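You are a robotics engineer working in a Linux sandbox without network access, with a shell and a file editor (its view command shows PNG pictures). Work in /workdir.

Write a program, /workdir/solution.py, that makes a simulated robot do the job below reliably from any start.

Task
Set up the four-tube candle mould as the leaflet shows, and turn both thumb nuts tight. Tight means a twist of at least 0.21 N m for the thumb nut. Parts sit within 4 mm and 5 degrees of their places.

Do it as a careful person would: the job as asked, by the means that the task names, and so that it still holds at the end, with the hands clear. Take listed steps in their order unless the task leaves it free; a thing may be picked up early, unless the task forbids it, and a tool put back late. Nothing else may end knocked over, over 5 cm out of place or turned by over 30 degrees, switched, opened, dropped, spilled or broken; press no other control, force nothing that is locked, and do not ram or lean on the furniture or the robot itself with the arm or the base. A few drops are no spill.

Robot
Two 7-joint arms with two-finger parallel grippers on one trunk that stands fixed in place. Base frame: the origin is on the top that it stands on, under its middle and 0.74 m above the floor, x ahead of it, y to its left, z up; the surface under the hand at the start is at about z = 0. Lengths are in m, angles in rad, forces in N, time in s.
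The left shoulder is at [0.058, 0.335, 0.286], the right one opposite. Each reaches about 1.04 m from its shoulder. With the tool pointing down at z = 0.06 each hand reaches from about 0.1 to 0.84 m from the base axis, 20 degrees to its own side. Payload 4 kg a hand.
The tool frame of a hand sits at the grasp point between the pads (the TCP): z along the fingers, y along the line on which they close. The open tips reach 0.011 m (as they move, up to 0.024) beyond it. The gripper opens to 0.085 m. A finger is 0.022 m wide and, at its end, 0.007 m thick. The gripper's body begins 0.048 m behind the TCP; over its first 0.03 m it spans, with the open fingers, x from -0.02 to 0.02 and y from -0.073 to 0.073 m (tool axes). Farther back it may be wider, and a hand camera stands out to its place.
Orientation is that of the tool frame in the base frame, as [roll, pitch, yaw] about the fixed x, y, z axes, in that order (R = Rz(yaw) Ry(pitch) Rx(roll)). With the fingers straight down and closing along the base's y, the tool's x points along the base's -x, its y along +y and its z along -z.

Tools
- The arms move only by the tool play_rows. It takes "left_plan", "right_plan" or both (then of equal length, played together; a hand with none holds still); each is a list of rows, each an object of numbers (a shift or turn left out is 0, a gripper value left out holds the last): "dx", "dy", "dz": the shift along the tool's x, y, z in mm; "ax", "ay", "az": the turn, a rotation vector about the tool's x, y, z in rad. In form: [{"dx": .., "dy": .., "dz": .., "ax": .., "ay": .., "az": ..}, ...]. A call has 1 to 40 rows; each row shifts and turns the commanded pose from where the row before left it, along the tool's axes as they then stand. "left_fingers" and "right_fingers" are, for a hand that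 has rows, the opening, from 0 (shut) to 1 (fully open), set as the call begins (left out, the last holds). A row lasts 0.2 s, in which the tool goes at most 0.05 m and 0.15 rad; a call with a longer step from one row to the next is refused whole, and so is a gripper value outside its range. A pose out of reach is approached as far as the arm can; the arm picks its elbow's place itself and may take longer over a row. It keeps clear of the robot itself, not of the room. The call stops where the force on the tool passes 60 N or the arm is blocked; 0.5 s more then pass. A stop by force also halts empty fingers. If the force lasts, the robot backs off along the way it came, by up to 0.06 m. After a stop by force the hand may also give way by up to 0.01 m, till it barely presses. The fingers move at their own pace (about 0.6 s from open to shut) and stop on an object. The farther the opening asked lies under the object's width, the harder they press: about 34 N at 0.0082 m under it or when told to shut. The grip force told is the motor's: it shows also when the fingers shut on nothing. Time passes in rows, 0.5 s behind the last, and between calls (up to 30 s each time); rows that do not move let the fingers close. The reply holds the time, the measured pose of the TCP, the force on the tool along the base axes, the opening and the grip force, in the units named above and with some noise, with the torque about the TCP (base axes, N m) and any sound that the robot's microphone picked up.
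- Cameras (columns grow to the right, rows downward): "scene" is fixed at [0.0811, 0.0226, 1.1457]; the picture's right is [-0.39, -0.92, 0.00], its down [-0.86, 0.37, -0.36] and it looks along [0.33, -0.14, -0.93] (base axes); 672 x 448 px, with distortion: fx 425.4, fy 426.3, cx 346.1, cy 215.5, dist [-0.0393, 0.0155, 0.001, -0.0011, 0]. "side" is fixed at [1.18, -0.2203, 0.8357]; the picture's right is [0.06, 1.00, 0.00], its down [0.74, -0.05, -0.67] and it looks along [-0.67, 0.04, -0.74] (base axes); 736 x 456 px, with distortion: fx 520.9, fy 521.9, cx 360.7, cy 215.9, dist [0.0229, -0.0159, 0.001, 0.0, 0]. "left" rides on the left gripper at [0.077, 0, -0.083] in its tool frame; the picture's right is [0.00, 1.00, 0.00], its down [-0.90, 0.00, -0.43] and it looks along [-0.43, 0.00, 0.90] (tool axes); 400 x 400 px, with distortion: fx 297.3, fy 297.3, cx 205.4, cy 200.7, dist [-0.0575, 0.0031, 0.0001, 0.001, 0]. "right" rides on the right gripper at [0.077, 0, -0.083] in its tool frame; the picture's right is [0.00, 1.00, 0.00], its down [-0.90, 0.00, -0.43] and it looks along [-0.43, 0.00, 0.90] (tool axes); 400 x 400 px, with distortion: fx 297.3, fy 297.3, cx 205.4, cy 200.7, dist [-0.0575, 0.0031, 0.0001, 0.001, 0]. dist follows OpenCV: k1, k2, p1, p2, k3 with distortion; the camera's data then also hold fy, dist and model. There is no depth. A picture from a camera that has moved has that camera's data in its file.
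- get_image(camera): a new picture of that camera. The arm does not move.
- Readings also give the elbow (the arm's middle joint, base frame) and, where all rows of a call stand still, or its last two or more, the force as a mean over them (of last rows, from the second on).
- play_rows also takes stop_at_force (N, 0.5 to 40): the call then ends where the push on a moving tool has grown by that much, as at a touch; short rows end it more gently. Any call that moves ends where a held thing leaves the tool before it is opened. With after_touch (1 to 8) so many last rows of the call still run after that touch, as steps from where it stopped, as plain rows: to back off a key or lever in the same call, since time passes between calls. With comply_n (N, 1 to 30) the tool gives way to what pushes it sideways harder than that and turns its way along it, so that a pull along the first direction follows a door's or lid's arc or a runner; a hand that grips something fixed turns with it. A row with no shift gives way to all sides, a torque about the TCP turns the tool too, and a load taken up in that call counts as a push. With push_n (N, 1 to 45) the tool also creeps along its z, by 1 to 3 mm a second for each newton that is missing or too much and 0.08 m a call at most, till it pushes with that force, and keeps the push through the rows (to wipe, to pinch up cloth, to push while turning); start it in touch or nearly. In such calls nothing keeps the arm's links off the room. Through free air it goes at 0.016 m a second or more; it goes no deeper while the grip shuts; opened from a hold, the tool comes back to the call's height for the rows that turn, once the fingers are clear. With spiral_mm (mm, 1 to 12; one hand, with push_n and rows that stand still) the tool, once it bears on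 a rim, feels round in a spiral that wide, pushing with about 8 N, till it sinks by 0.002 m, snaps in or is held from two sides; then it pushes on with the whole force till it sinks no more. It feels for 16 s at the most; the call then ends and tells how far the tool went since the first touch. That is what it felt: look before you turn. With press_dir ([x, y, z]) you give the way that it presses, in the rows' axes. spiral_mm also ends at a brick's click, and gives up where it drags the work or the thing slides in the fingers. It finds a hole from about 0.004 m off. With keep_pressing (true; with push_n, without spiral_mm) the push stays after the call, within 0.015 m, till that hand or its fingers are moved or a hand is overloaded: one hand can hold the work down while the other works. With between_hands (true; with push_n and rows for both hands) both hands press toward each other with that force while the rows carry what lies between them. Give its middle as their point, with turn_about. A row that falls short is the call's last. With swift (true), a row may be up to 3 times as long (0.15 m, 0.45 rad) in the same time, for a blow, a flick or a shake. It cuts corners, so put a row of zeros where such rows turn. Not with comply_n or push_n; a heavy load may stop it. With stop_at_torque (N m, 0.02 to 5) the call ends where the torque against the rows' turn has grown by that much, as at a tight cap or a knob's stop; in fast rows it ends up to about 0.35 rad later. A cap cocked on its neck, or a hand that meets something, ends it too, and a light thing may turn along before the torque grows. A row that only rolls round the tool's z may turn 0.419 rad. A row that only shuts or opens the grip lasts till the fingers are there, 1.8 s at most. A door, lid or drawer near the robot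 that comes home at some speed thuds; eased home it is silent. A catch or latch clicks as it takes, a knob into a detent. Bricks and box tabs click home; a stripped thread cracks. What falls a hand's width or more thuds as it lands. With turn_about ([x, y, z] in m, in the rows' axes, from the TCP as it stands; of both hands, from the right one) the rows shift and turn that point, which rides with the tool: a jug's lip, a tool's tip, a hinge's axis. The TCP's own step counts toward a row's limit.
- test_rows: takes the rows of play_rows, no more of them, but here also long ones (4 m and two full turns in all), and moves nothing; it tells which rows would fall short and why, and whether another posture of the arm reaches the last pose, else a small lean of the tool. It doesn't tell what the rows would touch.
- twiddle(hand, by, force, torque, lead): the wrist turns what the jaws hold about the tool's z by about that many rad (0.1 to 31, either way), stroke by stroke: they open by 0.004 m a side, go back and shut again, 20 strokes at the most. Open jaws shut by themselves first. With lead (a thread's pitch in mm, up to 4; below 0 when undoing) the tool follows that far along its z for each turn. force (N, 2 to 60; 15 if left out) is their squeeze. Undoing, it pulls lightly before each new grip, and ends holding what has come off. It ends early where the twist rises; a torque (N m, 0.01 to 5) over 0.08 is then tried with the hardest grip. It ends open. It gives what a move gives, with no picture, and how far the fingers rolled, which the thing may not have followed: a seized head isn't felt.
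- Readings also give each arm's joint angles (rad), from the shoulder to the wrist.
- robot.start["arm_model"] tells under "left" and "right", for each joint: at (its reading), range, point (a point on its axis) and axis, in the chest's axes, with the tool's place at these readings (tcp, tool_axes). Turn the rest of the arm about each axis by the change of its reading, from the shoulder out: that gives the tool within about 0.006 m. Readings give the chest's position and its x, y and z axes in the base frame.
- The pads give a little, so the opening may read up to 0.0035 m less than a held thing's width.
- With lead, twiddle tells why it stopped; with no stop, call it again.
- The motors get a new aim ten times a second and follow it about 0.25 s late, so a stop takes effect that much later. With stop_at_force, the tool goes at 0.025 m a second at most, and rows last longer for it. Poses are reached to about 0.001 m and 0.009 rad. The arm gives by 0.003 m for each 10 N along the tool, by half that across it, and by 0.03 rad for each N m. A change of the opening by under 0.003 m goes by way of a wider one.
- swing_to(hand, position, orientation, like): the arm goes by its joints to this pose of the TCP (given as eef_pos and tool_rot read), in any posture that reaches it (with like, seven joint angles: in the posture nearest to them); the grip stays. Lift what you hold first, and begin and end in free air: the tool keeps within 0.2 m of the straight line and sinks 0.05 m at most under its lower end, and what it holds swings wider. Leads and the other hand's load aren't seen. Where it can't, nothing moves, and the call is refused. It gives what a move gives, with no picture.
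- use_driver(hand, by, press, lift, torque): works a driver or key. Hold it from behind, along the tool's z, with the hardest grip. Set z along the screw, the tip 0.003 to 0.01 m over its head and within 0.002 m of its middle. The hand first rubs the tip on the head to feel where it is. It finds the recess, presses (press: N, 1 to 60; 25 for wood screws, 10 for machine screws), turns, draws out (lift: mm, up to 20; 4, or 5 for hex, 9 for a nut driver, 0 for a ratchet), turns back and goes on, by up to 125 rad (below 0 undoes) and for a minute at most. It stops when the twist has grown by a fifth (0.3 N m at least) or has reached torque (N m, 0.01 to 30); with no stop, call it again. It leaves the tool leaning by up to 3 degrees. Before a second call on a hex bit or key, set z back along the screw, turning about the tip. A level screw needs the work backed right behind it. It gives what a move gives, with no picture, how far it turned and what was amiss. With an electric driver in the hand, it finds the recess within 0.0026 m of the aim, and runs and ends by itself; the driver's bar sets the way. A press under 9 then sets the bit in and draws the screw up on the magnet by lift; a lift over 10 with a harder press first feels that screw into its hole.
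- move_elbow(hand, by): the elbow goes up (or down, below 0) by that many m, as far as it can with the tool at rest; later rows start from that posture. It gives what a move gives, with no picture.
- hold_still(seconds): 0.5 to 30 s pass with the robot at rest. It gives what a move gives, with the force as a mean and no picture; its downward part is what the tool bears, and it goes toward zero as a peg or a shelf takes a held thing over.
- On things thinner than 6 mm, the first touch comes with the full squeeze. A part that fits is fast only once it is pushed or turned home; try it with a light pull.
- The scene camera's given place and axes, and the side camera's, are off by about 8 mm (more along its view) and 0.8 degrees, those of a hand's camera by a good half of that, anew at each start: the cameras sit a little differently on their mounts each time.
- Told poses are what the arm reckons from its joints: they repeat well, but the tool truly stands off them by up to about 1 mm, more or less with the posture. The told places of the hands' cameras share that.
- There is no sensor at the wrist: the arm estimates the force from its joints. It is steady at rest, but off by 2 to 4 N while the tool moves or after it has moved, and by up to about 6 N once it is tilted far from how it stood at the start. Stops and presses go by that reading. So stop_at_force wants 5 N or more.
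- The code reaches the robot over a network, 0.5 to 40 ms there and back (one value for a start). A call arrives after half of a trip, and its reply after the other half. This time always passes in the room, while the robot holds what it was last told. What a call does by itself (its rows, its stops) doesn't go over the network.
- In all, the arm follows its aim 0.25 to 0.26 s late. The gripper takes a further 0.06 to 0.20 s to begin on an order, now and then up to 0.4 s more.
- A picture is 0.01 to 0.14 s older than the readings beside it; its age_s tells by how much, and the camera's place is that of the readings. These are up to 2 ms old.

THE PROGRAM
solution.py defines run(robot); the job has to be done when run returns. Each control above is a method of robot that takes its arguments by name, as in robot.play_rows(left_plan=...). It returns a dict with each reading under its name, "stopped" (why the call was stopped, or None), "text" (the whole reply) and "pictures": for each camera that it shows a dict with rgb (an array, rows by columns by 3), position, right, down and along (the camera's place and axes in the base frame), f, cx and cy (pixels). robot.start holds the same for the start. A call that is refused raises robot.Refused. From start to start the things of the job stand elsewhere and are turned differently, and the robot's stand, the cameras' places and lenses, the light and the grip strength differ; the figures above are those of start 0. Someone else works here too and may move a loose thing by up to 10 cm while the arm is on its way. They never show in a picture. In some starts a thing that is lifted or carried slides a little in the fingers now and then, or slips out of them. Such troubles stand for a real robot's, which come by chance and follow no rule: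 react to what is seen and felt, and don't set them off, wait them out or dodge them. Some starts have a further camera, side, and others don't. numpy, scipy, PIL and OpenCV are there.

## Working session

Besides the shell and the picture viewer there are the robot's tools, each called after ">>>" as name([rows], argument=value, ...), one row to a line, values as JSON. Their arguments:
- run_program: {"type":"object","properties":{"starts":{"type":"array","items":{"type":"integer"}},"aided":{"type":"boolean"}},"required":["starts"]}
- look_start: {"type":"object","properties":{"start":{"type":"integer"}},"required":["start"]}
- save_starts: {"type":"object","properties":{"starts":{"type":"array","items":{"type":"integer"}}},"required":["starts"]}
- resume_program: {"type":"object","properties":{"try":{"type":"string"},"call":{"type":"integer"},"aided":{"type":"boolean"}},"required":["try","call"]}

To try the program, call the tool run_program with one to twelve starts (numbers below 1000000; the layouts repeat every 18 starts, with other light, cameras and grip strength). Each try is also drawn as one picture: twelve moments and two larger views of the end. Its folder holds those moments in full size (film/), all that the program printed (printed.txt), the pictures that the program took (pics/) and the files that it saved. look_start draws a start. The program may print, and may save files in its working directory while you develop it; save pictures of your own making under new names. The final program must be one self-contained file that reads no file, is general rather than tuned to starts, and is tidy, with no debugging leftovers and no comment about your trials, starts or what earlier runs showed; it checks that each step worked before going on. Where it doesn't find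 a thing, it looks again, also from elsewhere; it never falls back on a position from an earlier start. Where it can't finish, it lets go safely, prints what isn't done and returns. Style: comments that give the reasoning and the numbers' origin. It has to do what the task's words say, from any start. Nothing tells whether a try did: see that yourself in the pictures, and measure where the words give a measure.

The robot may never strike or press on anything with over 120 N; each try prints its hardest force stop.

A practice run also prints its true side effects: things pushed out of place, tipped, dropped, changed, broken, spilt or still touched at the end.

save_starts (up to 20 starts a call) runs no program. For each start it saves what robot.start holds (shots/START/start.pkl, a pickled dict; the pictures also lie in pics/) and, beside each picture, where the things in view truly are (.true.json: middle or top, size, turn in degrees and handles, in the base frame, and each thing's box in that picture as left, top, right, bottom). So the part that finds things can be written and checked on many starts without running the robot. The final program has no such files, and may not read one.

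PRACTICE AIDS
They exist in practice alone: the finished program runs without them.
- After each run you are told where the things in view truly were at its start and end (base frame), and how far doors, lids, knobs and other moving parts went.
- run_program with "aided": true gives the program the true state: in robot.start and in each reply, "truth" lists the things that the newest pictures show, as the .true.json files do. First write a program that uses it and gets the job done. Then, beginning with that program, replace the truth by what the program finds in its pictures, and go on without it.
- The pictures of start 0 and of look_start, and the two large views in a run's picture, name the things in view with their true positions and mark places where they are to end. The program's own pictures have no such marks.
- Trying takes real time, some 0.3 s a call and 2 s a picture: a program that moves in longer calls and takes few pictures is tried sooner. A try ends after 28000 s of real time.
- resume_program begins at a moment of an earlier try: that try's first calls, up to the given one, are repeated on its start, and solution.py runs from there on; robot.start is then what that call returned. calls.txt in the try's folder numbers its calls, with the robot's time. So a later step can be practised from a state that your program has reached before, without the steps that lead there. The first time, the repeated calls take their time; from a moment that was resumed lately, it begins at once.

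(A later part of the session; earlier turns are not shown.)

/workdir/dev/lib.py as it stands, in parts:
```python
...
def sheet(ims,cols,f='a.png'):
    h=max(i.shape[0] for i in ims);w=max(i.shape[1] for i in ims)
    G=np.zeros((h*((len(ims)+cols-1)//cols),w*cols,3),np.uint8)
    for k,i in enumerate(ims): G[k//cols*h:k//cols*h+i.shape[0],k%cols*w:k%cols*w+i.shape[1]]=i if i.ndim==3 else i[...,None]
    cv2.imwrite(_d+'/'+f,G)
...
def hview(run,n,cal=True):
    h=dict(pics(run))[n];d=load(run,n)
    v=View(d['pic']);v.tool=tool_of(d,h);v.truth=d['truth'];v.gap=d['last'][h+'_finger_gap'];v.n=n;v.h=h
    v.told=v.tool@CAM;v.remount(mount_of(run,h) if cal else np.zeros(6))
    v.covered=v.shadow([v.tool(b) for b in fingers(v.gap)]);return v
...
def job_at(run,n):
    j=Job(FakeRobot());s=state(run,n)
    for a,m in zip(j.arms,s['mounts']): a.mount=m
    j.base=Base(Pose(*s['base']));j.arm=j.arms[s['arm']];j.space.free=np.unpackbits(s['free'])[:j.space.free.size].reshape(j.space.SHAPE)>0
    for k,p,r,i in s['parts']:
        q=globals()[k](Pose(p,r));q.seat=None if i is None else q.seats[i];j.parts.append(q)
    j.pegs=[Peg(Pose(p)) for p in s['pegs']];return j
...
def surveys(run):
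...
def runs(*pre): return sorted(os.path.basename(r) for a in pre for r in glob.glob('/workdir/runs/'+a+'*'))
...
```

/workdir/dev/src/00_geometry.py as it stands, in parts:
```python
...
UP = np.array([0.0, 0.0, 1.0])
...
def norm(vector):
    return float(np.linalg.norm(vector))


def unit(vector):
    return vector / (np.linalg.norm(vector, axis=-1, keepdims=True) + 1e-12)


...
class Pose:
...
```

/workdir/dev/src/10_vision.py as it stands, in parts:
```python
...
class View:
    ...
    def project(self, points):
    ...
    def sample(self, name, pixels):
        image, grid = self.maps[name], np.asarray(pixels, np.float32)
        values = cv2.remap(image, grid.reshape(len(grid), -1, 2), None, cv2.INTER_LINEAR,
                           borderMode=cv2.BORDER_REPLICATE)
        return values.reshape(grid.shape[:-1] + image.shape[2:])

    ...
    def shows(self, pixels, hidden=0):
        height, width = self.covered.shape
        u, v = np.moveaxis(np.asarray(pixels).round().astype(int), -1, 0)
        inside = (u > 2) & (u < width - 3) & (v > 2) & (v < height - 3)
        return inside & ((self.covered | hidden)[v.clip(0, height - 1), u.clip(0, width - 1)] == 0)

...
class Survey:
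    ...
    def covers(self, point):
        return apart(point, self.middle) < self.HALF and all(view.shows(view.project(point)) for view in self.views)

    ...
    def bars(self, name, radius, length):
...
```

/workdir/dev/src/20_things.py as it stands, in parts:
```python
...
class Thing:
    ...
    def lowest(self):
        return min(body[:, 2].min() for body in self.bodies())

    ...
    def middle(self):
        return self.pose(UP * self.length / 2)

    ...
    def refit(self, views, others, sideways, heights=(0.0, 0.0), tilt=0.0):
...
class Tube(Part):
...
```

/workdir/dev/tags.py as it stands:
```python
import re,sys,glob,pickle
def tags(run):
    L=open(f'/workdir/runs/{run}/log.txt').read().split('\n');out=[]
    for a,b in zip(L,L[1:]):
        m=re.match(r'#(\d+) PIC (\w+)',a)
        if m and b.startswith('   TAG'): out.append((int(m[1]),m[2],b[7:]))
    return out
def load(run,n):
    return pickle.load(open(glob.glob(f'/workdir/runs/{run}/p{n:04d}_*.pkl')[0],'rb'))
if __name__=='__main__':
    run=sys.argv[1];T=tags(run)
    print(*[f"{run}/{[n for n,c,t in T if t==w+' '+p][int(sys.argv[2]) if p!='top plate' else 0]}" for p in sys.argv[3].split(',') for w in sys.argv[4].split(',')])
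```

```bash
cd /workdir/dev && head -c 29000 src/40_job*
```

```text
STEPS = (Pin, Tube, Spacer, Plate, Nut)
AHEAD = (0.47, 0.0)
PITCH = 0.00125
RUN = 38.0
HOPS = np.vstack([np.zeros((2, 3)), circle(1, 0, n=6), circle(2, 0, n=10)])


class Job:
    def __init__(self, robot):
        self.robot = robot
        self.space = Space()
        self.arms = [Arm(robot, name, self.space) for name in ("left", "right")]
        self.base = None
        self.parts, self.pegs = [], []
        self.leads = []
        self.ground = None
        self.tight = set()

    def things(self):
        return [self.base] + self.parts + self.pegs

    def vacant(self, kind):
        return [seat for seat in kind.seats if all(part.seat is not seat for part in self.parts)]

    def use(self, arm):
        if arm is not self.arm:
            self.arm.park()
            self.arm = arm
        return arm

    def overview(self):
        for arm in self.arms[::-1]:
            arm.park()
        cameras = [name for name in ("scene", "side") if name in self.robot.start["pictures"]]
        views = [View(self.robot.get_image(camera=name)["pictures"][name]) for name in cameras]
        for view in views:
            self.space.carve(view)
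        return views

    def in_range(self, place):
        return place[0] > 0.05 and apart(place, AHEAD) < 0.55

    def table_places(self):
        cells = self.space.cells[::12, ::12, 0][self.space.free[::12, ::12, 0]]
        return sorted(filter(self.in_range, cells), key=lambda cell: apart(cell, AHEAD))

    def view_from(self, arm, tool):
        self.use(arm).travel(tool)
        if arm.gap < 0.08:
            arm.set_gap(FULL_GAP)
        view = arm.look()
        self.space.carve(view)
        return view

    def views_of(self, place):
        options = {arm: arm.vantages(at(place, 0.02)) for arm in self.arms}
        costs = {arm: sum(cost for cost, _, _ in options[arm]) + 1.5 * (arm is not self.arm) for arm in self.arms}
        arm = min(costs, key=costs.get)
        try:
            return [self.view_from(arm, tool) for _, tool, _ in options[arm] if costs[arm] < 15]
        except Trouble:
            return []

    def spot_base(self):
        for place in [None] + self.table_places():
            for view in self.overview() if place is None else self.views_of(place):
                for pose in slabs(view, "green", 0.015, 0.28, 0.08):
                    if self.in_range(pose.pos):
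                        return pose.at_height(0)
        raise Trouble("the mould base is nowhere to be seen")

    def calibrate(self, arm):
        for _ in range(3):
            arm.mount, views = np.zeros(6), []
            for distance, twist, side, out, aside in ((0.45, 0, 0, 0, 0), (0.37, 1.4, 0.2, 0, 0.07),
                                                      (0.36, 0, -0.2, -0.35, -0.09), (0.37, -1.4, 0, 0, 0),
                                                      (0.35, 0, 0, 0.2, 0.09)):
                across = about_z(heading(self.base.pose.pos - arm.shoulder) + twist)[:, 1]
                target = self.base.pose(UP * BASE_TOP) + across * aside
                views.append(self.view_from(arm, arm.vantage(target, distance, twist, side, out)[1]))
                if len(views) == 1:
                    self.base.pose = (slabs(views[0], "green", 0.017, 0.28, 0.08) or [self.spot_base()])[0].at_height(0)
            studs = self.base.bodies()[1:]
            pose = fit(views, self.base.edges, self.base.pose, [0.01, 0.01, 0.0005, 0, 0, 0.05] + [0.005] * 3 + [0.01] * 3,
                       (18, 14, 10, 7, 5, 3, 2, 1.5), studs, mount=arm.mount)
            if support(views, self.base.edges, pose, studs)[0] > 0.7:
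                self.base.pose = pose.at_height(0)
                return
        raise Trouble(f"the {arm.name} hand's pictures of the base do not agree")

    def place_base(self, pose):
        self.base.pose = pose
        for part in self.parts:
            if part.seat:
                part.pose = pose @ part.seat

    def track_base(self, views):
        known = self.base.pose
        seen = (pose for view in views for pose in slabs(view, "green", 0.017, 0.28, 0.08))
        for guess in chain([known], seen):
            self.place_base(Pose(at(guess.pos, 0), about_z(wrap(guess.yaw - known.yaw, np.pi)) @ known.rot))
            found = self.base.refit(views, self.parts, 0.003 if guess is known else 0.012)
            self.place_base(self.base.pose if found else known)
            if found:
                return True
        return False

    def survey(self, place):
        views = self.views_of(place)
        if not views:
            return
        if apart(place, self.base.pose.pos) < 0.2:
            self.track_base(views)
        survey = self.ground = Survey(views, place)
        self.parts = [part for part in self.parts if part.seat or not survey.covers(part.middle())]
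        wanted = [kind for kind in STEPS if self.vacant(kind)]
        guesses = [kind(self.base.pose @ seat) for kind in wanted[:1] for seat in self.vacant(kind)]
        guesses += [kind(pose) for kind in wanted for pose in kind.guesses(survey)]
        seen = [part for part in guesses if survey.covers(part.middle()) and self.confirm(part, views)]
        for part in sorted(seen, key=lambda part: (isinstance(part, Pin), -part.score)):
            if not any(part.excludes(other) for other in self.parts):
                self.parts.append(part)
                part.seat = next((seat for seat in self.vacant(type(part)) if part.sits(self.base.pose @ seat)), None)

    def confirm(self, part, views):
        others = [other for other in self.parts if apart(other.middle(), part.middle()) > 0.02]
        if not part.refit(views, others, 0.006, (-0.01, 0.009), 0.2 * (part.pose.tilt > 0.1)):
            return False
        doubt = self.space.doubt(part.middle() + circle(0.03, 0, n=8))
        return (doubt < 0.7 and part.score > part.least + 0.3 * doubt and part.tint(views) > 0.15
                and -0.006 < part.lowest() < (STUD_TOP + 0.01 if self.on_base(part) else 0.035))

    def on_base(self, part):
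        x, y, _ = abs(self.base.pose.inverse()(part.middle()))
        return x < 0.15 and y < 0.05

    def hints(self, views):
        places, around = [], circle(0.03, 0.02, n=8)
        for colour, least, most in (("blue", 0.15, 0.36), ("red", 0.035, 0.32), ("brass", 0.015, 0.07)):
            spots = [pose.pos for view in views for length, width, area, pose in view.patches(colour, 0.015)
                     if least < width and length < most and area > 0.4 * length * width]
            for spot in sorted(filter(self.in_range, spots), key=lambda spot: apart(spot, self.arm.shoulder)):
                if self.space.doubt(spot + around) < 0.4 and all(apart(spot, place) > 0.17 for place in places):
                    places.append(spot)
        return places

    def search(self):
        while self.leads:
            yield self.leads.pop(0)
        yield from self.hints(self.overview())
        yield self.base.pose.pos
        yield from self.table_places()

    def find(self, kind):
        places = self.search()
        while True:
            loose = [part for part in self.parts if isinstance(part, kind) and not part.seat]
            if loose:
                return min(loose, key=lambda part: (not self.on_base(part), part.pose.tilt > 0.5,
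                                                    apart(part.pose.pos, self.base.pose.pos)))
            place = next(places, None)
            if place is None:
                return None
            self.survey(place)

    def effort(self, arm, tool, gap, cloud, pull):
        if not (arm.reaches(tool) and arm.reaches(tool.shifted(UP * 0.035))):
            return np.inf
        bulk = tool(HAND_BULK)
        room = clearance(tool, gap, cloud) if bulk[:, 2].min() > -0.005 else 0.0
        if room < 0.001:
            return np.inf
        strain = max(arm.strain(tool), arm.strain(arm.within_reach(tool.at_height(0.32))))
        return strain + (max(0.0, 0.007 - room) / 0.002) ** 2 + 200 * self.space.doubt(bulk) + 30 * pull

    def cloud(self, part):
        return np.vstack([body for thing in self.things() if thing is not part for body in thing.bodies()])

    def plan_put(self, arm, part, grip, goals, cloud, threading=False):
        options = [(np.inf, None)]
        for goal in (goal @ Pose(np.zeros(3), about_z(spin)) for goal in goals for spin in part.spins()):
            tool = goal @ grip
            if not threading or arm.reaches(tool.shifted(UP * (CLEAR + 0.005 - goal.pos[2]))):
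                options.append((self.effort(arm, tool, part.width + 0.014, cloud, 0.0), goal))
        return min(options, key=lambda option: option[0])

    def plan(self, part, goals, threading=False):
        cloud = self.cloud(part)
        around = np.vstack([cloud] + part.bodies())
        picks = []
        for tool, pose, dislike in part.grips():
            top = tool.shifted(UP * (CLEAR - part.pose.pos[2]))
            for arm in self.arms:
                cost = self.effort(arm, tool, part.opening, around, apart(arm.within_reach(top).pos, top.pos))
                picks.append((cost + dislike + 0.5 * (arm is not self.arm), arm, tool, pose))
        least, best, tried = 40, None, set()
        for cost, arm, tool, pose in sorted(picks, key=lambda pick: pick[0]):
            grip = pose.inverse() @ tool
            key = (arm, *np.round([grip.rot[2, 0] * 20, grip.rot[2, 2] * 20, grip.pos[2] * 100]))
            if cost < least and key not in tried:
                tried.add(key)
                more, goal = self.plan_put(arm, part, grip, goals, cloud, threading)
                if cost + more < least:
                    least, best = cost + more, (arm, pose, grip, goal)
        return best

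    def fetch(self, arm, part, grip):
        self.use(arm).travel(part.pose @ grip)
        arm.set_gap(part.opening)
        for _ in range(2):
            seen = part.refit([arm.look()], [other for other in self.parts if not other.seat], 0.005)
            tool = part.pose @ grip
            tips = min(tool(body)[:, 2].min() for body in fingers(part.opening))
            arm.plumb(tool.shifted(UP * (part.highest() + 0.012 - tips)))
        if not seen:
            raise Trouble(f"the {part.name} is not where it was seen")
        if arm.feel(tool):
            if arm.tool.pos[2] > tool.pos[2] + 0.008:
                raise Trouble(f"the fingers met something over the {part.name}")
            arm.move([arm.aim.shifted(UP * 0.002)])
        if part.pose.tilt < 0.1 and part.length > 0.1 and 0.005 < part.lowest() < 0.015 and not self.on_base(part):
            self.pegs.append(Peg(Pose(at(part.pose.pos, BOARD))))
        part.origin = part.pose
        arm.take(part, grip)
        arm.plumb(arm.aim.shifted(UP * 0.025), step=0.008)
        arm.rise()

    def check_hold(self, view):
        arm, part = self.arm, self.arm.part
        seen = part.refit_held(view)
        arm.hold = arm.tool.inverse() @ part.pose
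        return seen

    def take_aim(self):
        view = self.arm.look()
        if self.arm.part.slim and not self.track_base([view]):
            raise Trouble("the base is not where it was seen")
        return self.check_hold(view)

    def insert(self, arm, part, seat):
        def over(height, aside=0.0):
            return (self.base.pose @ seat.shifted(aside)).at_height(height) @ arm.hold.inverse()

        if isinstance(part, Pin):
            sides = [np.array([0, y, 0]) for y in (-0.007, 0.007)]
            aside = max(sides, key=lambda side: clearance(over(BASE_TOP, side), part.width, self.cloud(part)))
            arm.travel(over(CLEAR, aside))
            self.track_base([arm.look()])
            arm.move([over(CLEAR, aside)])
            if not arm.feel(over(0.005, aside)):
                raise Trouble("the wick pin does not meet the base")
            arm.hold = arm.tool.inverse() @ part.pose.at_height(BASE_TOP)
            arm.move([over(part.entry, aside)])
        else:
            self.check_hold(arm.look())
            arm.travel(over(CLEAR))
            self.take_aim()
            arm.move([over(part.pose.pos[2])])
            if arm.feel(over(part.entry)):
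                arm.move([arm.aim.shifted(UP * 0.008)])
        for tries, aside in enumerate(HOPS * part.play):
            if tries in (0, 1, 8) and not self.take_aim() and tries == 8:
                raise Trouble(f"the {part.name} is not seen in the hand")
            arm.move([over((arm.aim @ arm.hold).pos[2], aside)])
            if not arm.feel(over(seat.pos[2] - part.high - 0.008, aside), part.push):
                raise Trouble(f"the {part.name} meets nothing at its place")
            if part.pose.pos[2] < seat.pos[2] + part.high:
                return
            arm.move([arm.aim.shifted(UP * 0.008)])
        raise Trouble(f"the {part.name} does not go into its place")

    def inspect(self, part, seat):
        views = self.views_of(self.base.pose(seat.pos / 2))
        self.track_base(views)
        part.pose = self.base.pose @ seat
        if not (self.confirm(part, views) and part.sits(self.base.pose @ seat)):
            raise Trouble(f"the {part.name} does not sit in its place")

    def install(self, part, seat, plan):
        arm, part.pose, grip, goal = plan
        turned = self.base.pose.inverse() @ goal
        self.fetch(arm, part, grip)
        self.insert(arm, part, turned)
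        arm.release()
        arm.plumb(arm.above(arm.aim), step=0.015)
        self.inspect(part, seat)
        part.seat = seat

    def set_down(self, goal):
        arm, part = self.arm, self.arm.part
        arm.travel(goal @ arm.hold.inverse())
        self.check_hold(arm.look())
        tool = goal @ arm.hold.inverse()
        arm.plumb(tool.shifted(UP * 0.06))
        arm.feel(tool.shifted(-UP * 0.012))
        arm.release()
        arm.plumb(arm.above(arm.aim), step=0.015)

    def rests(self, part):
        for radius in (0.14,) if isinstance(part, Plate) else (0.09, 0.06, 0.035):
            yield [Pose(spot) for spot in self.ground.clearings(radius) if self.in_range(spot)]

    def restage(self, part):
        plan = next(filter(None, (self.plan(part, goals) for goals in self.rests(part))), None)
        if not plan:
            raise Trouble(f"the {part.name} cannot be taken as it lies")
        arm, part.pose, grip, goal = plan
        self.fetch(arm, part, grip)
        self.set_down(goal)
        self.forget(part)
        self.survey(goal.pos)

    def let_go(self):
        arm, part = self.arm, self.arm.part
        if part:
            options = [self.plan_put(arm, part, arm.hold.inverse(), goals, self.cloud(part)) for goals in self.rests(part)]
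            for goal in [goal for cost, goal in options if cost < 10] + [part.origin]:
                with suppress(Trouble):
                    if arm.part:
                        self.set_down(goal)
        with suppress(Trouble):
            if arm.part:
                arm.feel(arm.aim.shifted(-UP * min(part.lowest() + 0.005, 0.19)))
        arm.release()
        arm.rise()

    def forget(self, part):
        self.parts = [other for other in self.parts if other is not part]

    def recover(self, part, trouble):
        print(f"Looking again: {trouble}.")
        self.let_go()
        self.forget(part)
        self.survey(part.middle())
        if apart(part.middle(), self.base.pose.pos) > 0.2:
            self.survey(self.base.pose.pos)

    def fit_all(self, kind):
        for _ in range(len(kind.seats) + 6):
            if not self.vacant(kind):
                return
            part = self.find(kind)
            if not self.vacant(kind):
                return
            if part is None:
                raise Trouble(f"no {kind.name} is to be seen")
            try:
                seat = min(self.vacant(kind), key=lambda seat: apart(self.base.pose(seat.pos), part.pose.pos)
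                           * (1 if self.on_base(part) else -1))
                plan = part.pose.tilt < 0.5 and self.plan(part, [self.base.pose @ seat], threading=True)
                if plan:
                    self.install(part, seat, plan)
                else:
                    self.restage(part)
            except Trouble as trouble:
                self.recover(part, trouble)
        if self.vacant(kind):
            raise Trouble(f"too many attempts at a {kind.name}")

    def plan_turning(self, nut):
        def cost(option):
            arm, azimuth = option
            sweep = [Pose(nut.pose(UP * 0.02), attitude(azimuth - angle)) for angle in np.linspace(0, np.pi, 7)]
            doubt = max(self.space.doubt(tool(HAND_BULK)) for tool in sweep)
            stretch = max(0.0, norm(arm.wrist(sweep[0])) - 0.67)
            first, last = arm.inverse(sweep[0]), arm.inverse(sweep[-1])
            if first is None or last is None or (last[6] - first[6]) * arm.sense[6] < 0:
                return np.inf
            return arm.strain(sweep[3]) + 200 * doubt + 100 * stretch + 2 * (arm.name == "right")

        return min(((arm, azimuth) for arm in self.arms for azimuth in nut.spins()), key=cost)

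    def tighten(self, nut):
        self.tight.discard(nut)
        while nut.turned < RUN + 20:
            self.inspect(nut, nut.seat)
            arm, azimuth = self.plan_turning(nut)
            self.use(arm).travel(Pose(nut.pose.pos, attitude(azimuth)))
            arm.set_gap(0.043)
            nut.refit([arm.look()], [], 0.002)
            tool = Pose(nut.pose(UP * 0.0255), attitude(azimuth))
            arm.plumb(tool.shifted(UP * 0.02))
            arm.feel(tool)
            reply = arm.command("twiddle", None, hand=arm.name, by=float(np.clip(RUN + 2 - nut.turned, 3, 15)),
                                lead=PITCH * 1000, torque=float(np.interp(nut.turned - RUN, [5, 14], [0.33, 0.23])))
            nut.turned += max(reply["fingers rolled"], 0.0 if "twist" in (reply["stopped"] or "") else 1.0)
            arm.plumb(arm.above(arm.aim), step=0.015)
            if "torque asked" in (reply["stopped"] or ""):
                self.tight.add(nut)
                return
        raise Trouble("a thumb nut does not come tight")

    def work(self):
        self.base = Base(self.spot_base())
        views = self.overview()
        for arm in self.arms:
            self.calibrate(arm)
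        self.leads = self.hints(views)
        for kind in STEPS:
            self.fit_all(kind)
        nuts = [part for part in self.parts if isinstance(part, Nut) and part.seat]
        for nut in nuts + nuts[:1]:
            self.tighten(nut)
        self.arm.park()


def run(robot):
    job = Job(robot)
    try:
        job.work()
    except Trouble as trouble:
        print(f"Stopped: {trouble}.")
```

```bash
cd /workdir/dev && cat lib.py && cat t28.py t27.py t30.py && cat rep.py && cat build && ls ../runs | tail -30
```

```text
import glob as _g,pickle,json,sys,os
_d=os.path.dirname(os.path.abspath(__file__))
for _f in sorted(_g.glob(_d+'/src/*.py')): exec(compile(open(_f).read(),_f,'exec'))
from tags import tags,load
import glob
np.set_printoptions(precision=2,suppress=True,linewidth=200)
def tool_of(d,h): return Pose(d['last'][h+'_eef_pos'],Rotation.from_euler('xyz',d['last'][h+'_tool_rot']).as_matrix())
def show(v,loops=(),sc=2,crop=None,mask=None):
    im=np.clip(v.rgb-6,0,255).astype(np.uint8)[...,::-1].copy();o=np.zeros(2)
    if mask is not None: im[cv2.morphologyEx(mask,cv2.MORPH_GRADIENT,np.ones((2,2),np.uint8))>0]=(255,0,255)
    if crop is not None:
        c,r=crop;o=np.round(c)-r;im=cv2.getRectSubPix(im,(2*r+1,2*r+1),tuple(map(float,np.round(c))))
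    im=cv2.resize(im,None,fx=sc,fy=sc,interpolation=cv2.INTER_CUBIC)
    for P,col in zip(loops,[(0,255,255),(255,0,0),(0,0,255),(0,255,0)]*20):
        for u in v.project(P)-o:
            if abs(u).max()<3000: cv2.circle(im,tuple(np.round((u+.5)*sc-.5).astype(int).tolist()),1,col,-1)
    return im
def sheet(ims,cols,f='a.png'):
    h=max(i.shape[0] for i in ims);w=max(i.shape[1] for i in ims)
    G=np.zeros((h*((len(ims)+cols-1)//cols),w*cols,3),np.uint8)
    for k,i in enumerate(ims): G[k//cols*h:k//cols*h+i.shape[0],k%cols*w:k%cols*w+i.shape[1]]=i if i.ndim==3 else i[...,None]
    cv2.imwrite(_d+'/'+f,G)
CAM=Pose([.077,0,-.083],Rotation.from_matrix(np.array([[0,1,0],[-.903,0,-.429],[-.429,0,.903]]).T).as_matrix())
class FakeRobot:
    Refused=ValueError
    def __init__(s): s.start=pickle.load(open('/workdir/shots/0/start.pkl','rb'))
def pics(run,h=None): return sorted((int(os.path.basename(f)[1:5]),f.split('_')[-1][:-4]) for f in glob.glob(f'/workdir/runs/{run}/p*_{h or "*"}.pkl'))
def state(run,n):
    F=sorted(glob.glob(f'/workdir/runs/{run}/s????.pkl'));F=[f for k,f in enumerate(F) if int(f[-8:-4])<=n or k<2]
    return pickle.load(open(F[-1],'rb')) if F else None
def hview(run,n,cal=True):
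    h=dict(pics(run))[n];d=load(run,n)
    v=View(d['pic']);v.tool=tool_of(d,h);v.truth=d['truth'];v.gap=d['last'][h+'_finger_gap'];v.n=n;v.h=h
    v.told=v.tool@CAM;v.remount(mount_of(run,h) if cal else np.zeros(6))
    v.covered=v.shadow([v.tool(b) for b in fingers(v.gap)]);return v
_MC={}
def mount_of(run,h):
    if int(run[:3])>=16: return state(run,0)['mounts'][h=='right']
    if (run,h) not in _MC:
        V=[hview(run,n,False) for n,_ in pics(run,h)[:5]]
        b=Base(slabs(V[0],'green',.017,.28,.08)[0].at_height(0));m=np.zeros(6);S=b.bodies()[1:]
        p=fit(V,b.edges,b.pose,[0.01, 0.01, 0.0005, 0, 0, 0.05] + [0.005] * 3 + [0.01] * 3,(18, 14, 10, 7, 5, 3, 2, 1.5),S,mount=m)
        _MC[run,h]=m;_MC[run,h,'q']=(support(V,b.edges,p,S),np.median([np.median(abs(v.match(v.tool,e,'darker',4,None)(v.tool))) for v in V for e in PAD_EDGES]))
    return _MC[run,h]
def tpose(t): return Pose(at(t['centre'],t['foot_top_z'][0]),about_z(np.radians(t['yaw'])))
def job_at(run,n):
    j=Job(FakeRobot());s=state(run,n)
    for a,m in zip(j.arms,s['mounts']): a.mount=m
    j.base=Base(Pose(*s['base']));j.arm=j.arms[s['arm']];j.space.free=np.unpackbits(s['free'])[:j.space.free.size].reshape(j.space.SHAPE)>0
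    for k,p,r,i in s['parts']:
        q=globals()[k](Pose(p,r));q.seat=None if i is None else q.seats[i];j.parts.append(q)
    j.pegs=[Peg(Pose(p)) for p in s['pegs']];return j
KIND={'wick pin':Pin,'mould tube':Tube,'spacer sleeve':Spacer,'top plate':Plate,'thumb nut':Nut,'mould base':Base}
def surveys(run):
    import re
    out=[];cur=None
    for l in open(f'/workdir/runs/{run}/log.txt'):
        if l.startswith('>> survey'): cur=(np.array(re.findall(r'-?\d+\.\d*',l)[:3],float),[])
        elif l.startswith('<< survey'):
            if len(cur[1])>=2+(int(run[:3])>16): out.append(cur)
            cur=None
        elif cur and 'PIC' in l: cur[1].append(int(l.split()[0][1:]))
    return out
def truths(v): return [KIND[t['name']](tpose(t)) for t in v.truth if t['name'] in KIND and t['tilt']<5]
def overlay(v,things,sc=2,crop=None,st=2):
    L=[np.vstack([t.pose(e[0])[::st] for e in t.edges(v,t.pose)]) for t in things]
    return show(v,[np.vstack(L)] if L else [],sc,crop)
def fits(run,who):
    "yield (picture number, caller, thing name, q, pos, line) of the logged fits"
    import re
    n=0
    for l in open(f'/workdir/runs/{run}/log.txt'):
        if ' PIC ' in l: n=int(l.split()[0][1:])
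        m=re.match(r'\s*FIT (\w+) (.*?) q (\S+) at \[(.*?)\] d \[(.*?)\]',l)
        if m and m[1] in who: yield n,m[1],m[2],float(m[3]),np.array(m[4].split(),float)/1e3,np.array(m[5].split(),float)/1e3,' '.join(l.split())
def runs(*pre): return sorted(os.path.basename(r) for a in pre for r in glob.glob('/workdir/runs/'+a+'*'))
def parts_of(v,t,solids=[]):
    h=v.shadow(solids);return [(n,*np.round(v.agreement(t.pose(e),n,np.zeros((1,3)),h)[:,0],1).tolist()) for e,n in t.edges(v,t.pose)]
# t28.py name [maxcount] : replay the surveys with fallen things
from lib import *
from t19 import replay
from multiprocessing import Pool
C=[c for c in pickle.load(open('cases.pkl','rb')) if sys.argv[1] in c[3]['name'] and c[3]['tilt']>5 and c[4]<=int((sys.argv+[1])[2]) and not(c[3]['tilt']>175 and c[3]['centre'][2]>.05)]
S=int(os.environ.get("S",170))
def one(c):
    run,p,N,t,_=c;j,V,log=replay(run,p,N);K=KIND[t['name']];c=np.array(t['centre'])
    if not j.ground.covers(c): return None
    P=[q for q in j.parts if type(q) is K and norm(q.middle()-c)<.045 and not(q.seat and t['tilt']>10)];L=[q for q in log if type(q) is K and norm(q.middle()-c)<.06]
    q=max(P or L,key=lambda q:getattr(q,'score',0),default=None);s=f"{run[1:3]}/{run[9:]}/{N[0]} t{t['tilt']} ";good=False
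    if q:
        dt=np.degrees(q.pose.tilt)-t['tilt']
        if q.reversible: dt=min(dt,180-np.degrees(q.pose.tilt)-t['tilt'],key=abs)
        e=q.middle()-c;al=e@q.pose.axis;ac=norm(e-al*q.pose.axis);good=bool(P) and ac<.004 and abs(al)<.005 and abs(dt)<3+5*(K is Nut)
        s+='%s q%.2f ac%.0f z%.0f al%.0f dt%.0f'%('' if P else 'REJ',getattr(q,'score',0),ac*1e3,e[2]*1e3,al*1e3,dt)
    ims=[]
    for v in V:
        r=int(max(.03,K.length*.7,.16*(K is Plate))*297/norm(v.camera.pos-c));ims.append(overlay(v,[q] if q else [],S/(2*r+1),(v.project(c),r),3)[:S-1,:S-1])
    im=np.hstack(ims);cv2.putText(im,s,(3,14),0,.5,(255,255,255),1);return good,s,im,getattr(q,'score',0),(e[2]*1e3 if q and P else np.nan)
if __name__=='__main__':
    R=[r for r in Pool(2).map(one,C) if r];print(sum(r[0] for r in R),'of',len(R),'z',np.nanpercentile([r[4] for r in R],[10,50,90]),'q',np.round(sorted(r[3] for r in R if r[0]),2)[:10]);print('; '.join(r[1] for r in R if not r[0]))
    R.sort(key=lambda r:(r[0],r[3]));sheet([r[2] for r in R[:15 if S<200 else 8]],3 if S<200 else 2)
# cases of fallen things
from lib import *
def cases(pre=('017_start198','018_start20[58]','019','020')):
    out=[]
    for run in runs(*pre):
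        cnt={}
        for p,N in surveys(run):
            T={(t['name'],*t['centre']):t for n in N for t in load(run,n)['truth'] or []}
            for k,t in T.items():
                if t['name'] in KIND and t['tilt']>3 and apart(t['centre'],p)<.2:
                    key=(k[0],*np.round(np.array(k[1:])*100));cnt[key]=cnt.get(key,0)+1
                    if cnt[key]<=3: out.append((run,p,N,t,cnt[key]))
    return out
if __name__=='__main__':
    C=cases();pickle.dump(C,open('cases.pkl','wb'));print(len(C))
    for name in KIND:
        print(name,[(c[0][1:3]+'/'+c[0][9:],int(c[3]['centre'][2]*1e3),c[3]['tilt']) for c in C if c[3]['name']==name and c[4]==1])
    print(C[0][3])
# false things and misses over all surveys
from lib import *
from t19 import replay
from multiprocessing import Pool
def one(a):
    run,p,N=a;j,V,log=replay(run,p,N);T=[t for t in {(t['name'],*t['centre']):t for v in V for t in v.truth or []}.values() if t['name'] in KIND and t['name']!='mould base'];out=[];tag=f'{run[1:3]}/{run[9:]}/{N[0]}'
    for q in j.parts:
        if q in log and not any(KIND[t['name']] is type(q) and norm(q.middle()-t['centre'])<.015 for t in T):
            out.append(('FALSE '+q.name,'%s %s t%.0f q%.2f c%.2f d%.1f'%(tag,np.round(q.middle()*1e3).astype(int).tolist(),np.degrees(q.pose.tilt),q.score,q.tint(V),j.space.doubt(q.middle()+circle(.03,0,n=8)))))
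    for t in T:
        if apart(t['centre'],p)<.18 and j.ground.covers(np.array(t['centre'])) and not any(KIND[t['name']] is type(q) and norm(q.middle()-t['centre'])<.015 for q in j.parts) and (t['tilt']>3 or not j.on_base(Thing(Pose(t['centre'])))):
            out.append(('MISS '+t['name'],'%s t%d q%.2f'%(tag,t['tilt'],max([q.score for q in log if KIND[t['name']] is type(q) and norm(q.middle()-t['centre'])<.03],default=-1))))
    return out
if __name__=='__main__':
    A=[]
    for run in runs(*sys.argv[1:]):
        seen={}
        for p,N in surveys(run):
            k=tuple(np.round(p[:2]*50));seen[k]=seen.get(k,0)+1
            if seen[k]<3: A.append((run,p,N))
    G={}
    for o in Pool(2).map(one,A):
        for k,s in o: G.setdefault(k,[]).append(s)
    print(len(A),'surveys')
    for k,g in sorted(G.items()): print(k,len(g),'; '.join(g[::1+len(g)//7]))
def rep(f,*pairs):
    f='/workdir/dev/'+f;s=open(f).read()
    for a,b in zip(pairs[::2],pairs[1::2]):
        assert s.count(a)==1,(s.count(a),a);s=s.replace(a,b)
    open(f,'w').write(s)
def repdef(f,name,new,after=''):
    import re
    f='/workdir/dev/'+f;s=open(f).read();o=s.index(after)
    m=re.compile(r'^( *)def '+name+r'\(',re.M).search(s,o);n=len(m[1])
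    e=re.compile(r'\n\n+(?= {0,%d}\S)|\n\Z'%n).search(s,m.end())
    open(f,'w').write(s[:m.start()]+new.strip('\n')+s[e.start():])
#!/bin/bash
# build [extra files]: development build with logging
cd /workdir/dev; cat src/*.py devlog2.py "$@" devlog.py > ../solution.py; python3 -c "import ast;ast.parse(open('/workdir/solution.py').read())"
017_start198
017_start199
017_start201
017_start205
017_start206
017_start207
018_start198
018_start199
018_start201
018_start205
018_start206
018_start207
018_start208
018_start214
019_start199
019_start201
019_start205
019_start206
019_start208
019_start214
020_start199
020_start200
020_start202
020_start203
020_start205
020_start206
020_start208
020_start209
020_start210
020_start211
```

```bash
cd /workdir/dev && cat hook_gather.py devlog.py devlog2.py t24.py sg; cat cr.py
```

```text
_work=Job.work
def _gather(self):
    T=[t for t in self.robot.start['truth'] if t['name']=='mould base'][0]['centre']
    if any(apart(T,p)<.003 for p in [(.552,-.086),(.547,.044),(.406,.033),(.427,-.09)]): return _work(self)
    rs=np.random.RandomState(int(T[0]*1e3))
    self.base = Base(self.spot_base())
    views = self.overview()
    for arm in self.arms: self.calibrate(arm)
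    self.leads = self.hints(views)
    for kind,mode in [(Pin,0),(Pin,1),(Pin,0),(Tube,1),(Pin,1),(Tube,0),(Nut,1),(Spacer,1),(Tube,1),(Nut,1),(Spacer,1),(Tube,1),(Plate,1)]:
        try:
            part=self.find(kind)
            if part is None: continue
            part=max([p for p in self.parts if type(p) is kind and not p.seat],key=lambda p:(p.pose.tilt<.1,-apart(p.pose.pos,self.base.pose.pos)))
            seat=self.vacant(kind)[0];plan=self.plan(part,[self.base.pose@seat],threading=True)
            if not plan: continue
            if not mode: self.install(part,seat,plan);continue
            arm,part.pose,grip,goal=plan
            self.fetch(arm,part,grip)
            f=np.clip(rs.uniform(-.15,1.15),0,1)
            if f>0:
                to=arm.above(goal@grip);p=arm.aim.pos+f*(to.pos-arm.aim.pos)+at(rs.randn(2)*.008,0)
                arm.travel(Pose(p,to.rot if f>.5 else arm.aim.rot))
            arm.release();self.forget(part);LOG('DROP',part.name,f);self.robot.hold_still(seconds=2)
            self.survey(part.middle())
        except Trouble as e: LOG('GATHER',e);self.let_go();self.forget(part)
    self.survey(self.base.pose.pos)
Job.work=_gather

import pickle as _pk, time as _tm
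np.set_printoptions(precision=4,suppress=True,linewidth=220)
_TR=[]
_LOG=open('log.txt','w')
def LOG(*a):
    print(*a,file=_LOG,flush=True)
class _Spy:
    def __init__(s,r):
        s._r=r;s.start=dict(r.start);s.start.setdefault('arm_model',_MODEL);s.Refused=r.Refused;s._n=0;s._last=r.start
    def __getattr__(s,name):
        def call(**kw):
            s._n+=1
            try: r=getattr(s._r,name)(**kw)
            except s.Refused as e:
                LOG(f'#{s._n}',name,'REFUSED',e);raise
            _TR.append((s._n,name,{k:v for k,v in r.items() if k not in('pictures',)}))
            if name=='twiddle':
                LOG('KEYS',{k:v for k,v in r.items() if not k.startswith(('left','right','chest','text','truth','pictures'))})
                if 'fingers rolled' not in r:
                    import re as _re;r['fingers rolled']=float(_re.search(r'fingers rolled: (\S+)',r['text'])[1])
            if name=='get_image':
                c=kw['camera']
                _pk.dump(dict(pic={k:v for k,v in r['pictures'][c].items()},last={k:v for k,v in s._last.items() if k not in('pictures','text')},truth=r.get('truth')),open(f'p{s._n:04d}_{c}.pkl','wb'))
                LOG(f'#{s._n} PIC {c}')
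            elif name=='test_rows': LOG(f'#{s._n} test',r['text'])
            else:
                s._last=r
                h=kw.get('hand') or ('left' if 'left_plan' in kw else 'right')
                o={k:(round(v,3) if isinstance(v,float) else v) for k,v in kw.items() if k not in('hand','left_plan','right_plan','position','orientation','like','press_dir','turn_about')}
                if h+'_plan' in kw: o['n']=len(kw[h+'_plan'])
                ex=[l for l in r['text'].split('\n') if not l.startswith(('left_','right_','chest','clock','left joints','right joints','stops so','force stops so'))]
                LOG(f"#{s._n} [{r['clock']:.0f}] {name[:5]} {h[0]}",o,'p',np.round(np.array(r[h+'_eef_pos'])*1e3,1),'r',np.array(r[h+'_tool_rot']),'F',np.array(r[h+'_ft_force']),'M',np.array(r[h+'_moment']),'g',round(r[h+'_finger_gap']*1e3,1),r[h+'_grasp_force'],*(['q',np.round(r[h+'_joint angles'],2)] if name in('swing_to','twiddle') else []),*ex)
            return r
        return call
_run=run
def run(robot):
    try: _run(_Spy(robot))
    finally: _pk.dump(_TR,open('calls.pkl','wb'))
_MODEL={'left': {'at': [-0.12392, 0.33528, -0.75573, 1.55456, 0.2337, 1.34495, 2.48325], 'range': [[-3.05433, 3.05433], [-2.19911, 2.19911], [-3.05433, 3.05433], [0.03491, 2.53073], [-3.05433, 3.05433], [-2.04204, 2.04204], [-3.05433, 3.05433]], 'point': [[0.06, 0.33, -0.1283], [0.0593, 0.3353, 0.0], [0.1272, 0.3502, 0.1987], [0.1924, 0.3537, 0.3988], [0.3497, 0.2245, 0.3535], [0.4314, 0.1614, 0.3298], [0.4313, 0.1613, 0.1624]], 'axis': [[0.0, 0.0, -1.0], [-0.1236, 0.9923, 0.0], [0.3265, 0.0407, 0.9443], [0.5528, 0.8022, -0.2256], [0.7719, -0.5949, -0.2241], [0.6104, 0.7921, 0.0], [-0.0002, 0.0001, -1.0]], 'slides': [False, False, False, False, False, False, False], 'tcp': [0.4313, 0.1613,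 0.0203], 'tool_axes': [[-1.0, -0.0017, 0.0002], [-0.0017, 1.0, 0.0001], [-0.0002, 0.0001, -1.0]]}, 'right': {'at': [-0.5798, 0.39567, 0.35901, 1.26484, -0.13544, 1.50465, -2.21866], 'range': [[-3.05433, 3.05433], [-2.19911, 2.19911], [-3.05433, 3.05433], [0.03491, 2.53073], [-3.05433, 3.05433], [-2.04204, 2.04204], [-3.05433, 3.05433]], 'point': [[0.06, -0.33, -0.1283], [0.0571, -0.3345, 0.0], [0.1214, -0.3843, 0.1942], [0.1942, -0.4248, 0.3874], [0.3249, -0.5867, 0.3728], [0.3888, -0.6708, 0.3658], [0.3889, -0.6708, 0.1983]], 'axis': [[0.0, 0.0, 1.0], [0.5479, 0.8366, 0.0], [-0.3225, 0.2112, -0.9227], [0.7842, 0.6056, -0.1354], [-0.6027, 0.7952, 0.0662], [0.7969, 0.6041, -0.0007], [0.0007, 0.0003, 1.0]], 'slides': [False, False, False, False, False, False, False], 'tcp': [0.3888, -0.6708, 0.0563], 'tool_axes': [[-1.0, -0.0008, 0.0007], [-0.0008, 1.0, -0.0003], [-0.0007, -0.0003, -1.0]]}}

# ---- development wrappers (never part of the final file) ----
_NAMES={'tube':'mould tube'}
_TRUTH=[None]
def _near(thing):
    T=[t for t in (_TR[-1][2].get('truth') or []) if t['name']==_NAMES.get(thing.name,thing.name)] if _TR else []
    if not T: return ''
    m=thing.middle() if thing.name!='mould base' else thing.pose(UP*.082)
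    t=min(T,key=lambda t:norm(np.array(t['centre'])-m))
    s='err %s ttilt %.1f'%(np.round((m-t['centre'])*1e3,1),t['tilt'])
    if thing.name=='thumb nut': s+=' z %.0f yaw %.0f'%(t['centre'][2]*1e3,t['yaw'])
    if not thing.round: s+=' dyaw %.2f'%np.degrees(wrap(thing.pose.yaw-np.radians(t['yaw']),np.pi))
    return s
_refit=Thing.refit
def _refit2(self,views,*a,**k):
    import sys as _s
    p=self.pose;r=_refit(self,views,*a,**k)
    LOG('   FIT',_s._getframe(1).f_code.co_name,self.name,'q %.2f'%self.score,'at',np.round(self.pose.pos*1e3,1),'d',np.round((self.pose.pos-p.pos)*1e3,1),'tilt %.1f'%np.degrees(self.pose.tilt),_near(self))
    return r
Thing.refit=_refit2
def _wrap(cls,name,after=None):
    f=getattr(cls,name)
    def g(self,*a,**k):
        LOG('>>',name,*[getattr(x,'name','') if not isinstance(x,np.ndarray) else np.round(x,3) for x in a]);t=_tm.process_time()
        try: r=f(self,*a,**k)
        except Trouble as e: LOG('!! TROUBLE',name,e);raise
        if after: LOG('<<',name,'cpu %.1f'%(_tm.process_time()-t),after(self,r,*a))
        return r
    setattr(cls,name,g)
def _state(job):
    return dict(mounts=[a.mount for a in job.arms],base=(job.base.pose.pos,job.base.pose.rot),arm=job.arms.index(job.arm),free=np.packbits(job.space.free),
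        parts=[(type(p).__name__,p.pose.pos,p.pose.rot,p.seats.index(p.seat) if p.seat else None) for p in job.parts],pegs=[p.pose.pos for p in job.pegs])
def _save(job):
    _pk.dump(_state(job),open('s%04d.pkl'%job.robot._n,'wb'));return ''
_wrap(Job,'calibrate',lambda s,r,a:(np.round(a.mount*1e3,1),_near(s.base),_save(s)))
_wrap(Job,'survey',lambda s,r,*a:_save(s)+''.join('\n      %s %s tilt %.0f q %.2f %s'%(p.name,np.round(p.pose.pos*1e3),np.degrees(p.pose.tilt),getattr(p,'score',0),_near(p)) for p in s.parts if not p.seat))
_wrap(Job,'plan',lambda s,r,*a:r and (r[0].name,'pick tilt %.2f yaw %.2f put tilt %.2f yaw %.2f'%(np.pi-(r[1]@r[2]).tilt,(r[1]@r[2]).yaw,np.pi-(r[3]@r[2]).tilt,(r[3]@r[2]).yaw)))
_wrap(Job,'install',lambda s,r,*a:_save(s))
_wrap(Job,'hints',lambda s,r,*a:np.round(r,2).tolist())
for _n in('fetch','insert','set_down','restage','recover','inspect','tighten','let_go'): _wrap(Job,_n)
# offline: plan every part of every layout
from lib import *
import time
def truth_of(s):
    T={}
    for f in glob.glob(f'../shots/{s}/pics/*.true.json'):
        for t in json.load(open(f))['things']: T[t['name'],tuple(t['centre'])]=t
    return list(T.values())
def job_of(s):
    r=FakeRobot();r.start=pickle.load(open(f'../shots/{s}/start.pkl','rb'));j=Job(r);T=truth_of(s);j.space.free[:]=True
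    for t in T:
        if t['name']=='mould base': j.base=Base(tpose(t))
        elif t['name'] in KIND: j.parts.append(KIND[t['name']](tpose(t)))
        elif t['name']=='mould leaflet':
            L=tpose(t).inverse()(j.space.cells);j.space.free&=~((abs(L[...,0])<t['size'][0]/2)&(abs(L[...,1])<t['size'][1]/2)&(L[...,2]<.265))
    return j
if __name__=='__main__':
  for s in map(int,sys.argv[1:]):
    j=job_of(s);o=[];t0=time.time()
    for kind in STEPS:
        for part in sorted([p for p in j.parts if type(p) is kind],key=lambda p:apart(p.pose.pos,j.base.pose.pos)):
            seat=max(j.vacant(kind),key=lambda seat:apart(j.base.pose(seat.pos),part.pose.pos))
            plan=j.plan(part,[j.base.pose@seat],threading=True)
            if plan: j.arm=plan[0]
            o.append(kind.__name__[0]+(plan[0].name[0]+'%d'%round(10*(np.pi-(plan[1]@plan[2]).tilt)) if plan else '--'))
            part.seat=seat;part.pose=j.base.pose@seat
            if kind is Nut: o[-1]+=j.plan_turning(part)[0].name[0]
    print(s,*o,'%.0fs'%(time.time()-t0))
#!/bin/bash
# sg RUN from to : compact log between call numbers
awk -v a=$2 -v b=$3 '/^#/{n=substr($1,2)+0} n>=a&&n<=b' /workdir/runs/$1/log.txt | grep -v -e PIC -e "FIT confirm" -e "^      .*tilt 0 q" | sed -e "s/  */ /g; s/ M \[[^]]*\]//; s/ F \[[^]]*\]//; s/stopped in row [0-9]* ([a-z]* hand)/STOP/; s/: the force on the tool changed.*//; s/; the commanded.*//; s/play_ //; s/[a-z]*_fingers/f/; s/stop_at_force/sf/; s/'//g; s/\[ /[/g; s/ \]/]/g; s/ r \[[^]]*\]//; s/ q \[.*\]//" | cut -c1-${4:-130}
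# cr.py cols size  RUN:x,y,z,radius:n,n,n ... : crops around a place
from lib import *
ims=[];S=int(sys.argv[2])
for a in sys.argv[3:]:
    run,p,N=a.split(':');*p,R=map(float,p.split(','));run=run.replace('_','_start')
    for n in map(int,N.split(',')):
        v=hview(run,n);r=int(R*297/norm(v.camera.pos-p));im=show(v,[],S/(2*r+1),(v.project(p),r))
        cv2.putText(im,f'{run[9:]}/{n}',(3,14),0,.45,(255,255,255),1);ims.append(im)
sheet(ims,int(sys.argv[1]))
```

```bash
cd /workdir/dev && cat t19.py | head -30; cat > t31.py <<'EOF'
# gather lying-tube candidates with features
from lib import *
from multiprocessing import Pool
def allsurv(*pre):
    A=[]
    for run in runs(*pre):
        seen={}
        for p,N in surveys(run):
            k=tuple(np.round(p[:2]*50));seen[k]=seen.get(k,0)+1
            if seen[k]<3: A.append((run,p,N))
    return A
def one(a):
    run,p,N=a;V=[hview(run,n) for n in N];j=job_at(run,N[0]);S=Survey(V,p);out=[]
    T=[t for t in {(t['name'],*t['centre']):t for v in V for t in v.truth or []}.values() if t['name']=='mould tube' and t['tilt']>20]
    for pose in S.bars('greyer',.011,.12):
        q=Tube(pose)
        if not S.covers(q.middle()): continue
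        q.refit(V,[o for o in j.parts if o.seat],.006,(-.01,.009),.2)
        t=next((t for t in T if norm(q.middle()-t['centre'])<.015),None)
        if q.score>.3: out.append((run,N,q.pose.pos,q.pose.rot,q.score,t))
    return out
if __name__=='__main__':
    R=sum(Pool(2).map(one,allsurv('019','020')),[]);pickle.dump(R,open('tubes.pkl','wb'));print(len(R),sum(r[5] is not None for r in R))
EOF
export OMP_NUM_THREADS=1; time python3 t31.py
```

```text
# replay the surveys of runs
from lib import *
def replay(run,p,N,verbose=False):
    j=job_at(run,N[0]);j.parts=[q for q in j.parts if q.seat];V=[hview(run,n) for n in N];j.views_of=lambda p:V;log=[]
    ad=j.confirm
    def confirm(part,views):
        part.score=-1;r=ad(part,views);log.append(part);return r
    j.confirm=confirm;j.survey(p);return j,V,log
if __name__=='__main__':
  G={}
  for run in sorted(os.path.basename(r) for a in sys.argv[1:] for r in glob.glob('../runs/'+a+'*')):
    last=None
    for p,N in surveys(run):
        j,V,log=replay(run,p,N);T=[t for t in {(t['name'],*t['centre']):t for v in V for t in v.truth or []}.values() if t['name'] in KIND and t['name']!='mould base'];hit=set()
        for q in log+[q for q in j.parts if q not in log]:
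            c=[(norm(q.middle()-t['centre']),k) for k,t in enumerate(T) if KIND[t['name']] is type(q)];d,k=min(c,default=(1,0))
            dt=abs(np.degrees(q.pose.tilt)-T[k]['tilt']) if c else 99;dt=min(dt,abs(180-np.degrees(q.pose.tilt)-T[k]['tilt'])) if c else 99
            ok=d<.009 and dt<10
            if q in j.parts:
                if ok:
                    hit.add(k)
                    if q in log: G.setdefault((q.name,q.pose.tilt>.1),[]).append([q.score,*(q.middle()-T[k]['centre'])*1e3,dt,q.tint(V)])
                else: print(run,N,'FALSE',q.name,q.middle()*1e3,'tint %.2f low %.3f tilt %.0f q %.2f d %.0f doubt %.2f'%(q.tint(V),q.lowest(),np.degrees(q.pose.tilt),getattr(q,'score',-1),d*1e3,j.space.doubt(q.middle()+circle(.03,0,n=8))))
            elif not ok and q.score>.38 and not any(apart(o.pose.pos,q.pose.pos)<.012 and o.score>q.score for o in j.parts if hasattr(o,'score')): G.setdefault(('near miss '+q.name,q.pose.tilt>.1),[]).append([q.score,0,0,0,0,q.tint(V)])
        for k,t in enumerate(T):
            if k not in hit and apart(t['centre'],p)<.2 and all(v.shows(v.project(t['centre'])) for v in V):
                print(run,N,'MISSED',t['name'],t['centre'],t['tilt'],[(q.name[:5],round(float(q.score),2),round(np.degrees(q.pose.tilt))) for q in log if min(apart(q.middle(),t['centre']),apart(q.pose.pos,t['centre']))<.03])
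  for k,g in sorted(G.items()): g=np.array(g);print(k[0],'lying' if k[1] else '',len(g),'q',np.percentile(g[:,0],[0,10,50,100]),g[:,1:].mean(0),g[:,1:].std(0),'tint',np.percentile(g[:,-1],[0,10,50,100]))
678 103
real	1m46.960s
user	3m17.655s
sys	0m2.424s
```

```bash
cd /workdir/dev && cat > t32.py <<'EOF'
from lib import *
R=pickle.load(open('tubes.pkl','rb'));O=[];last=None
for run,N,pos,rot,q,t in R:
    if (run,N)!=last: V=[hview(run,n) for n in N];last=(run,N)
    P=Pose(pos,rot);strips=[];sh=[]
    for v in V:
        side=unit(np.cross(P.axis,v.camera.pos-P(UP*.06)))
        G=P(UP*np.linspace(-.02,.14,81)[:,None])[None]+side*np.linspace(-.03,.03,31)[:,None,None]
        v.maps['rgb']=v.rgb;px=v.project(G);strips.append(v.sample('rgb',px));sh.append(v.shows(px))
    O.append((np.array(strips),np.array(sh)))
pickle.dump(O,open('strips.pkl','wb'))
T=[k for k,r in enumerate(R) if r[5]];F=[k for k,r in enumerate(R) if not r[5] and r[4]>.45 and -.012<Tube(Pose(r[2],r[3])).lowest()<.035]
def im(k):
    i=np.clip(np.vstack(O[k][0]),0,255).astype(np.uint8)[...,::-1].copy();cv2.putText(i,'%d'%k,(1,10),0,.35,(0,255,255));return cv2.copyMakeBorder(i,1,1,1,1,0)
print(len(T),len(F),np.percentile([R[k][4] for k in T],[0,5,25,50]))
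sheet([im(k) for k in T[::2][:48]+F[::len(F)//48][:48]],16)
EOF
python3 t32.py
```

```text
103 224 [0.43 0.58 0.67 0.72]
```

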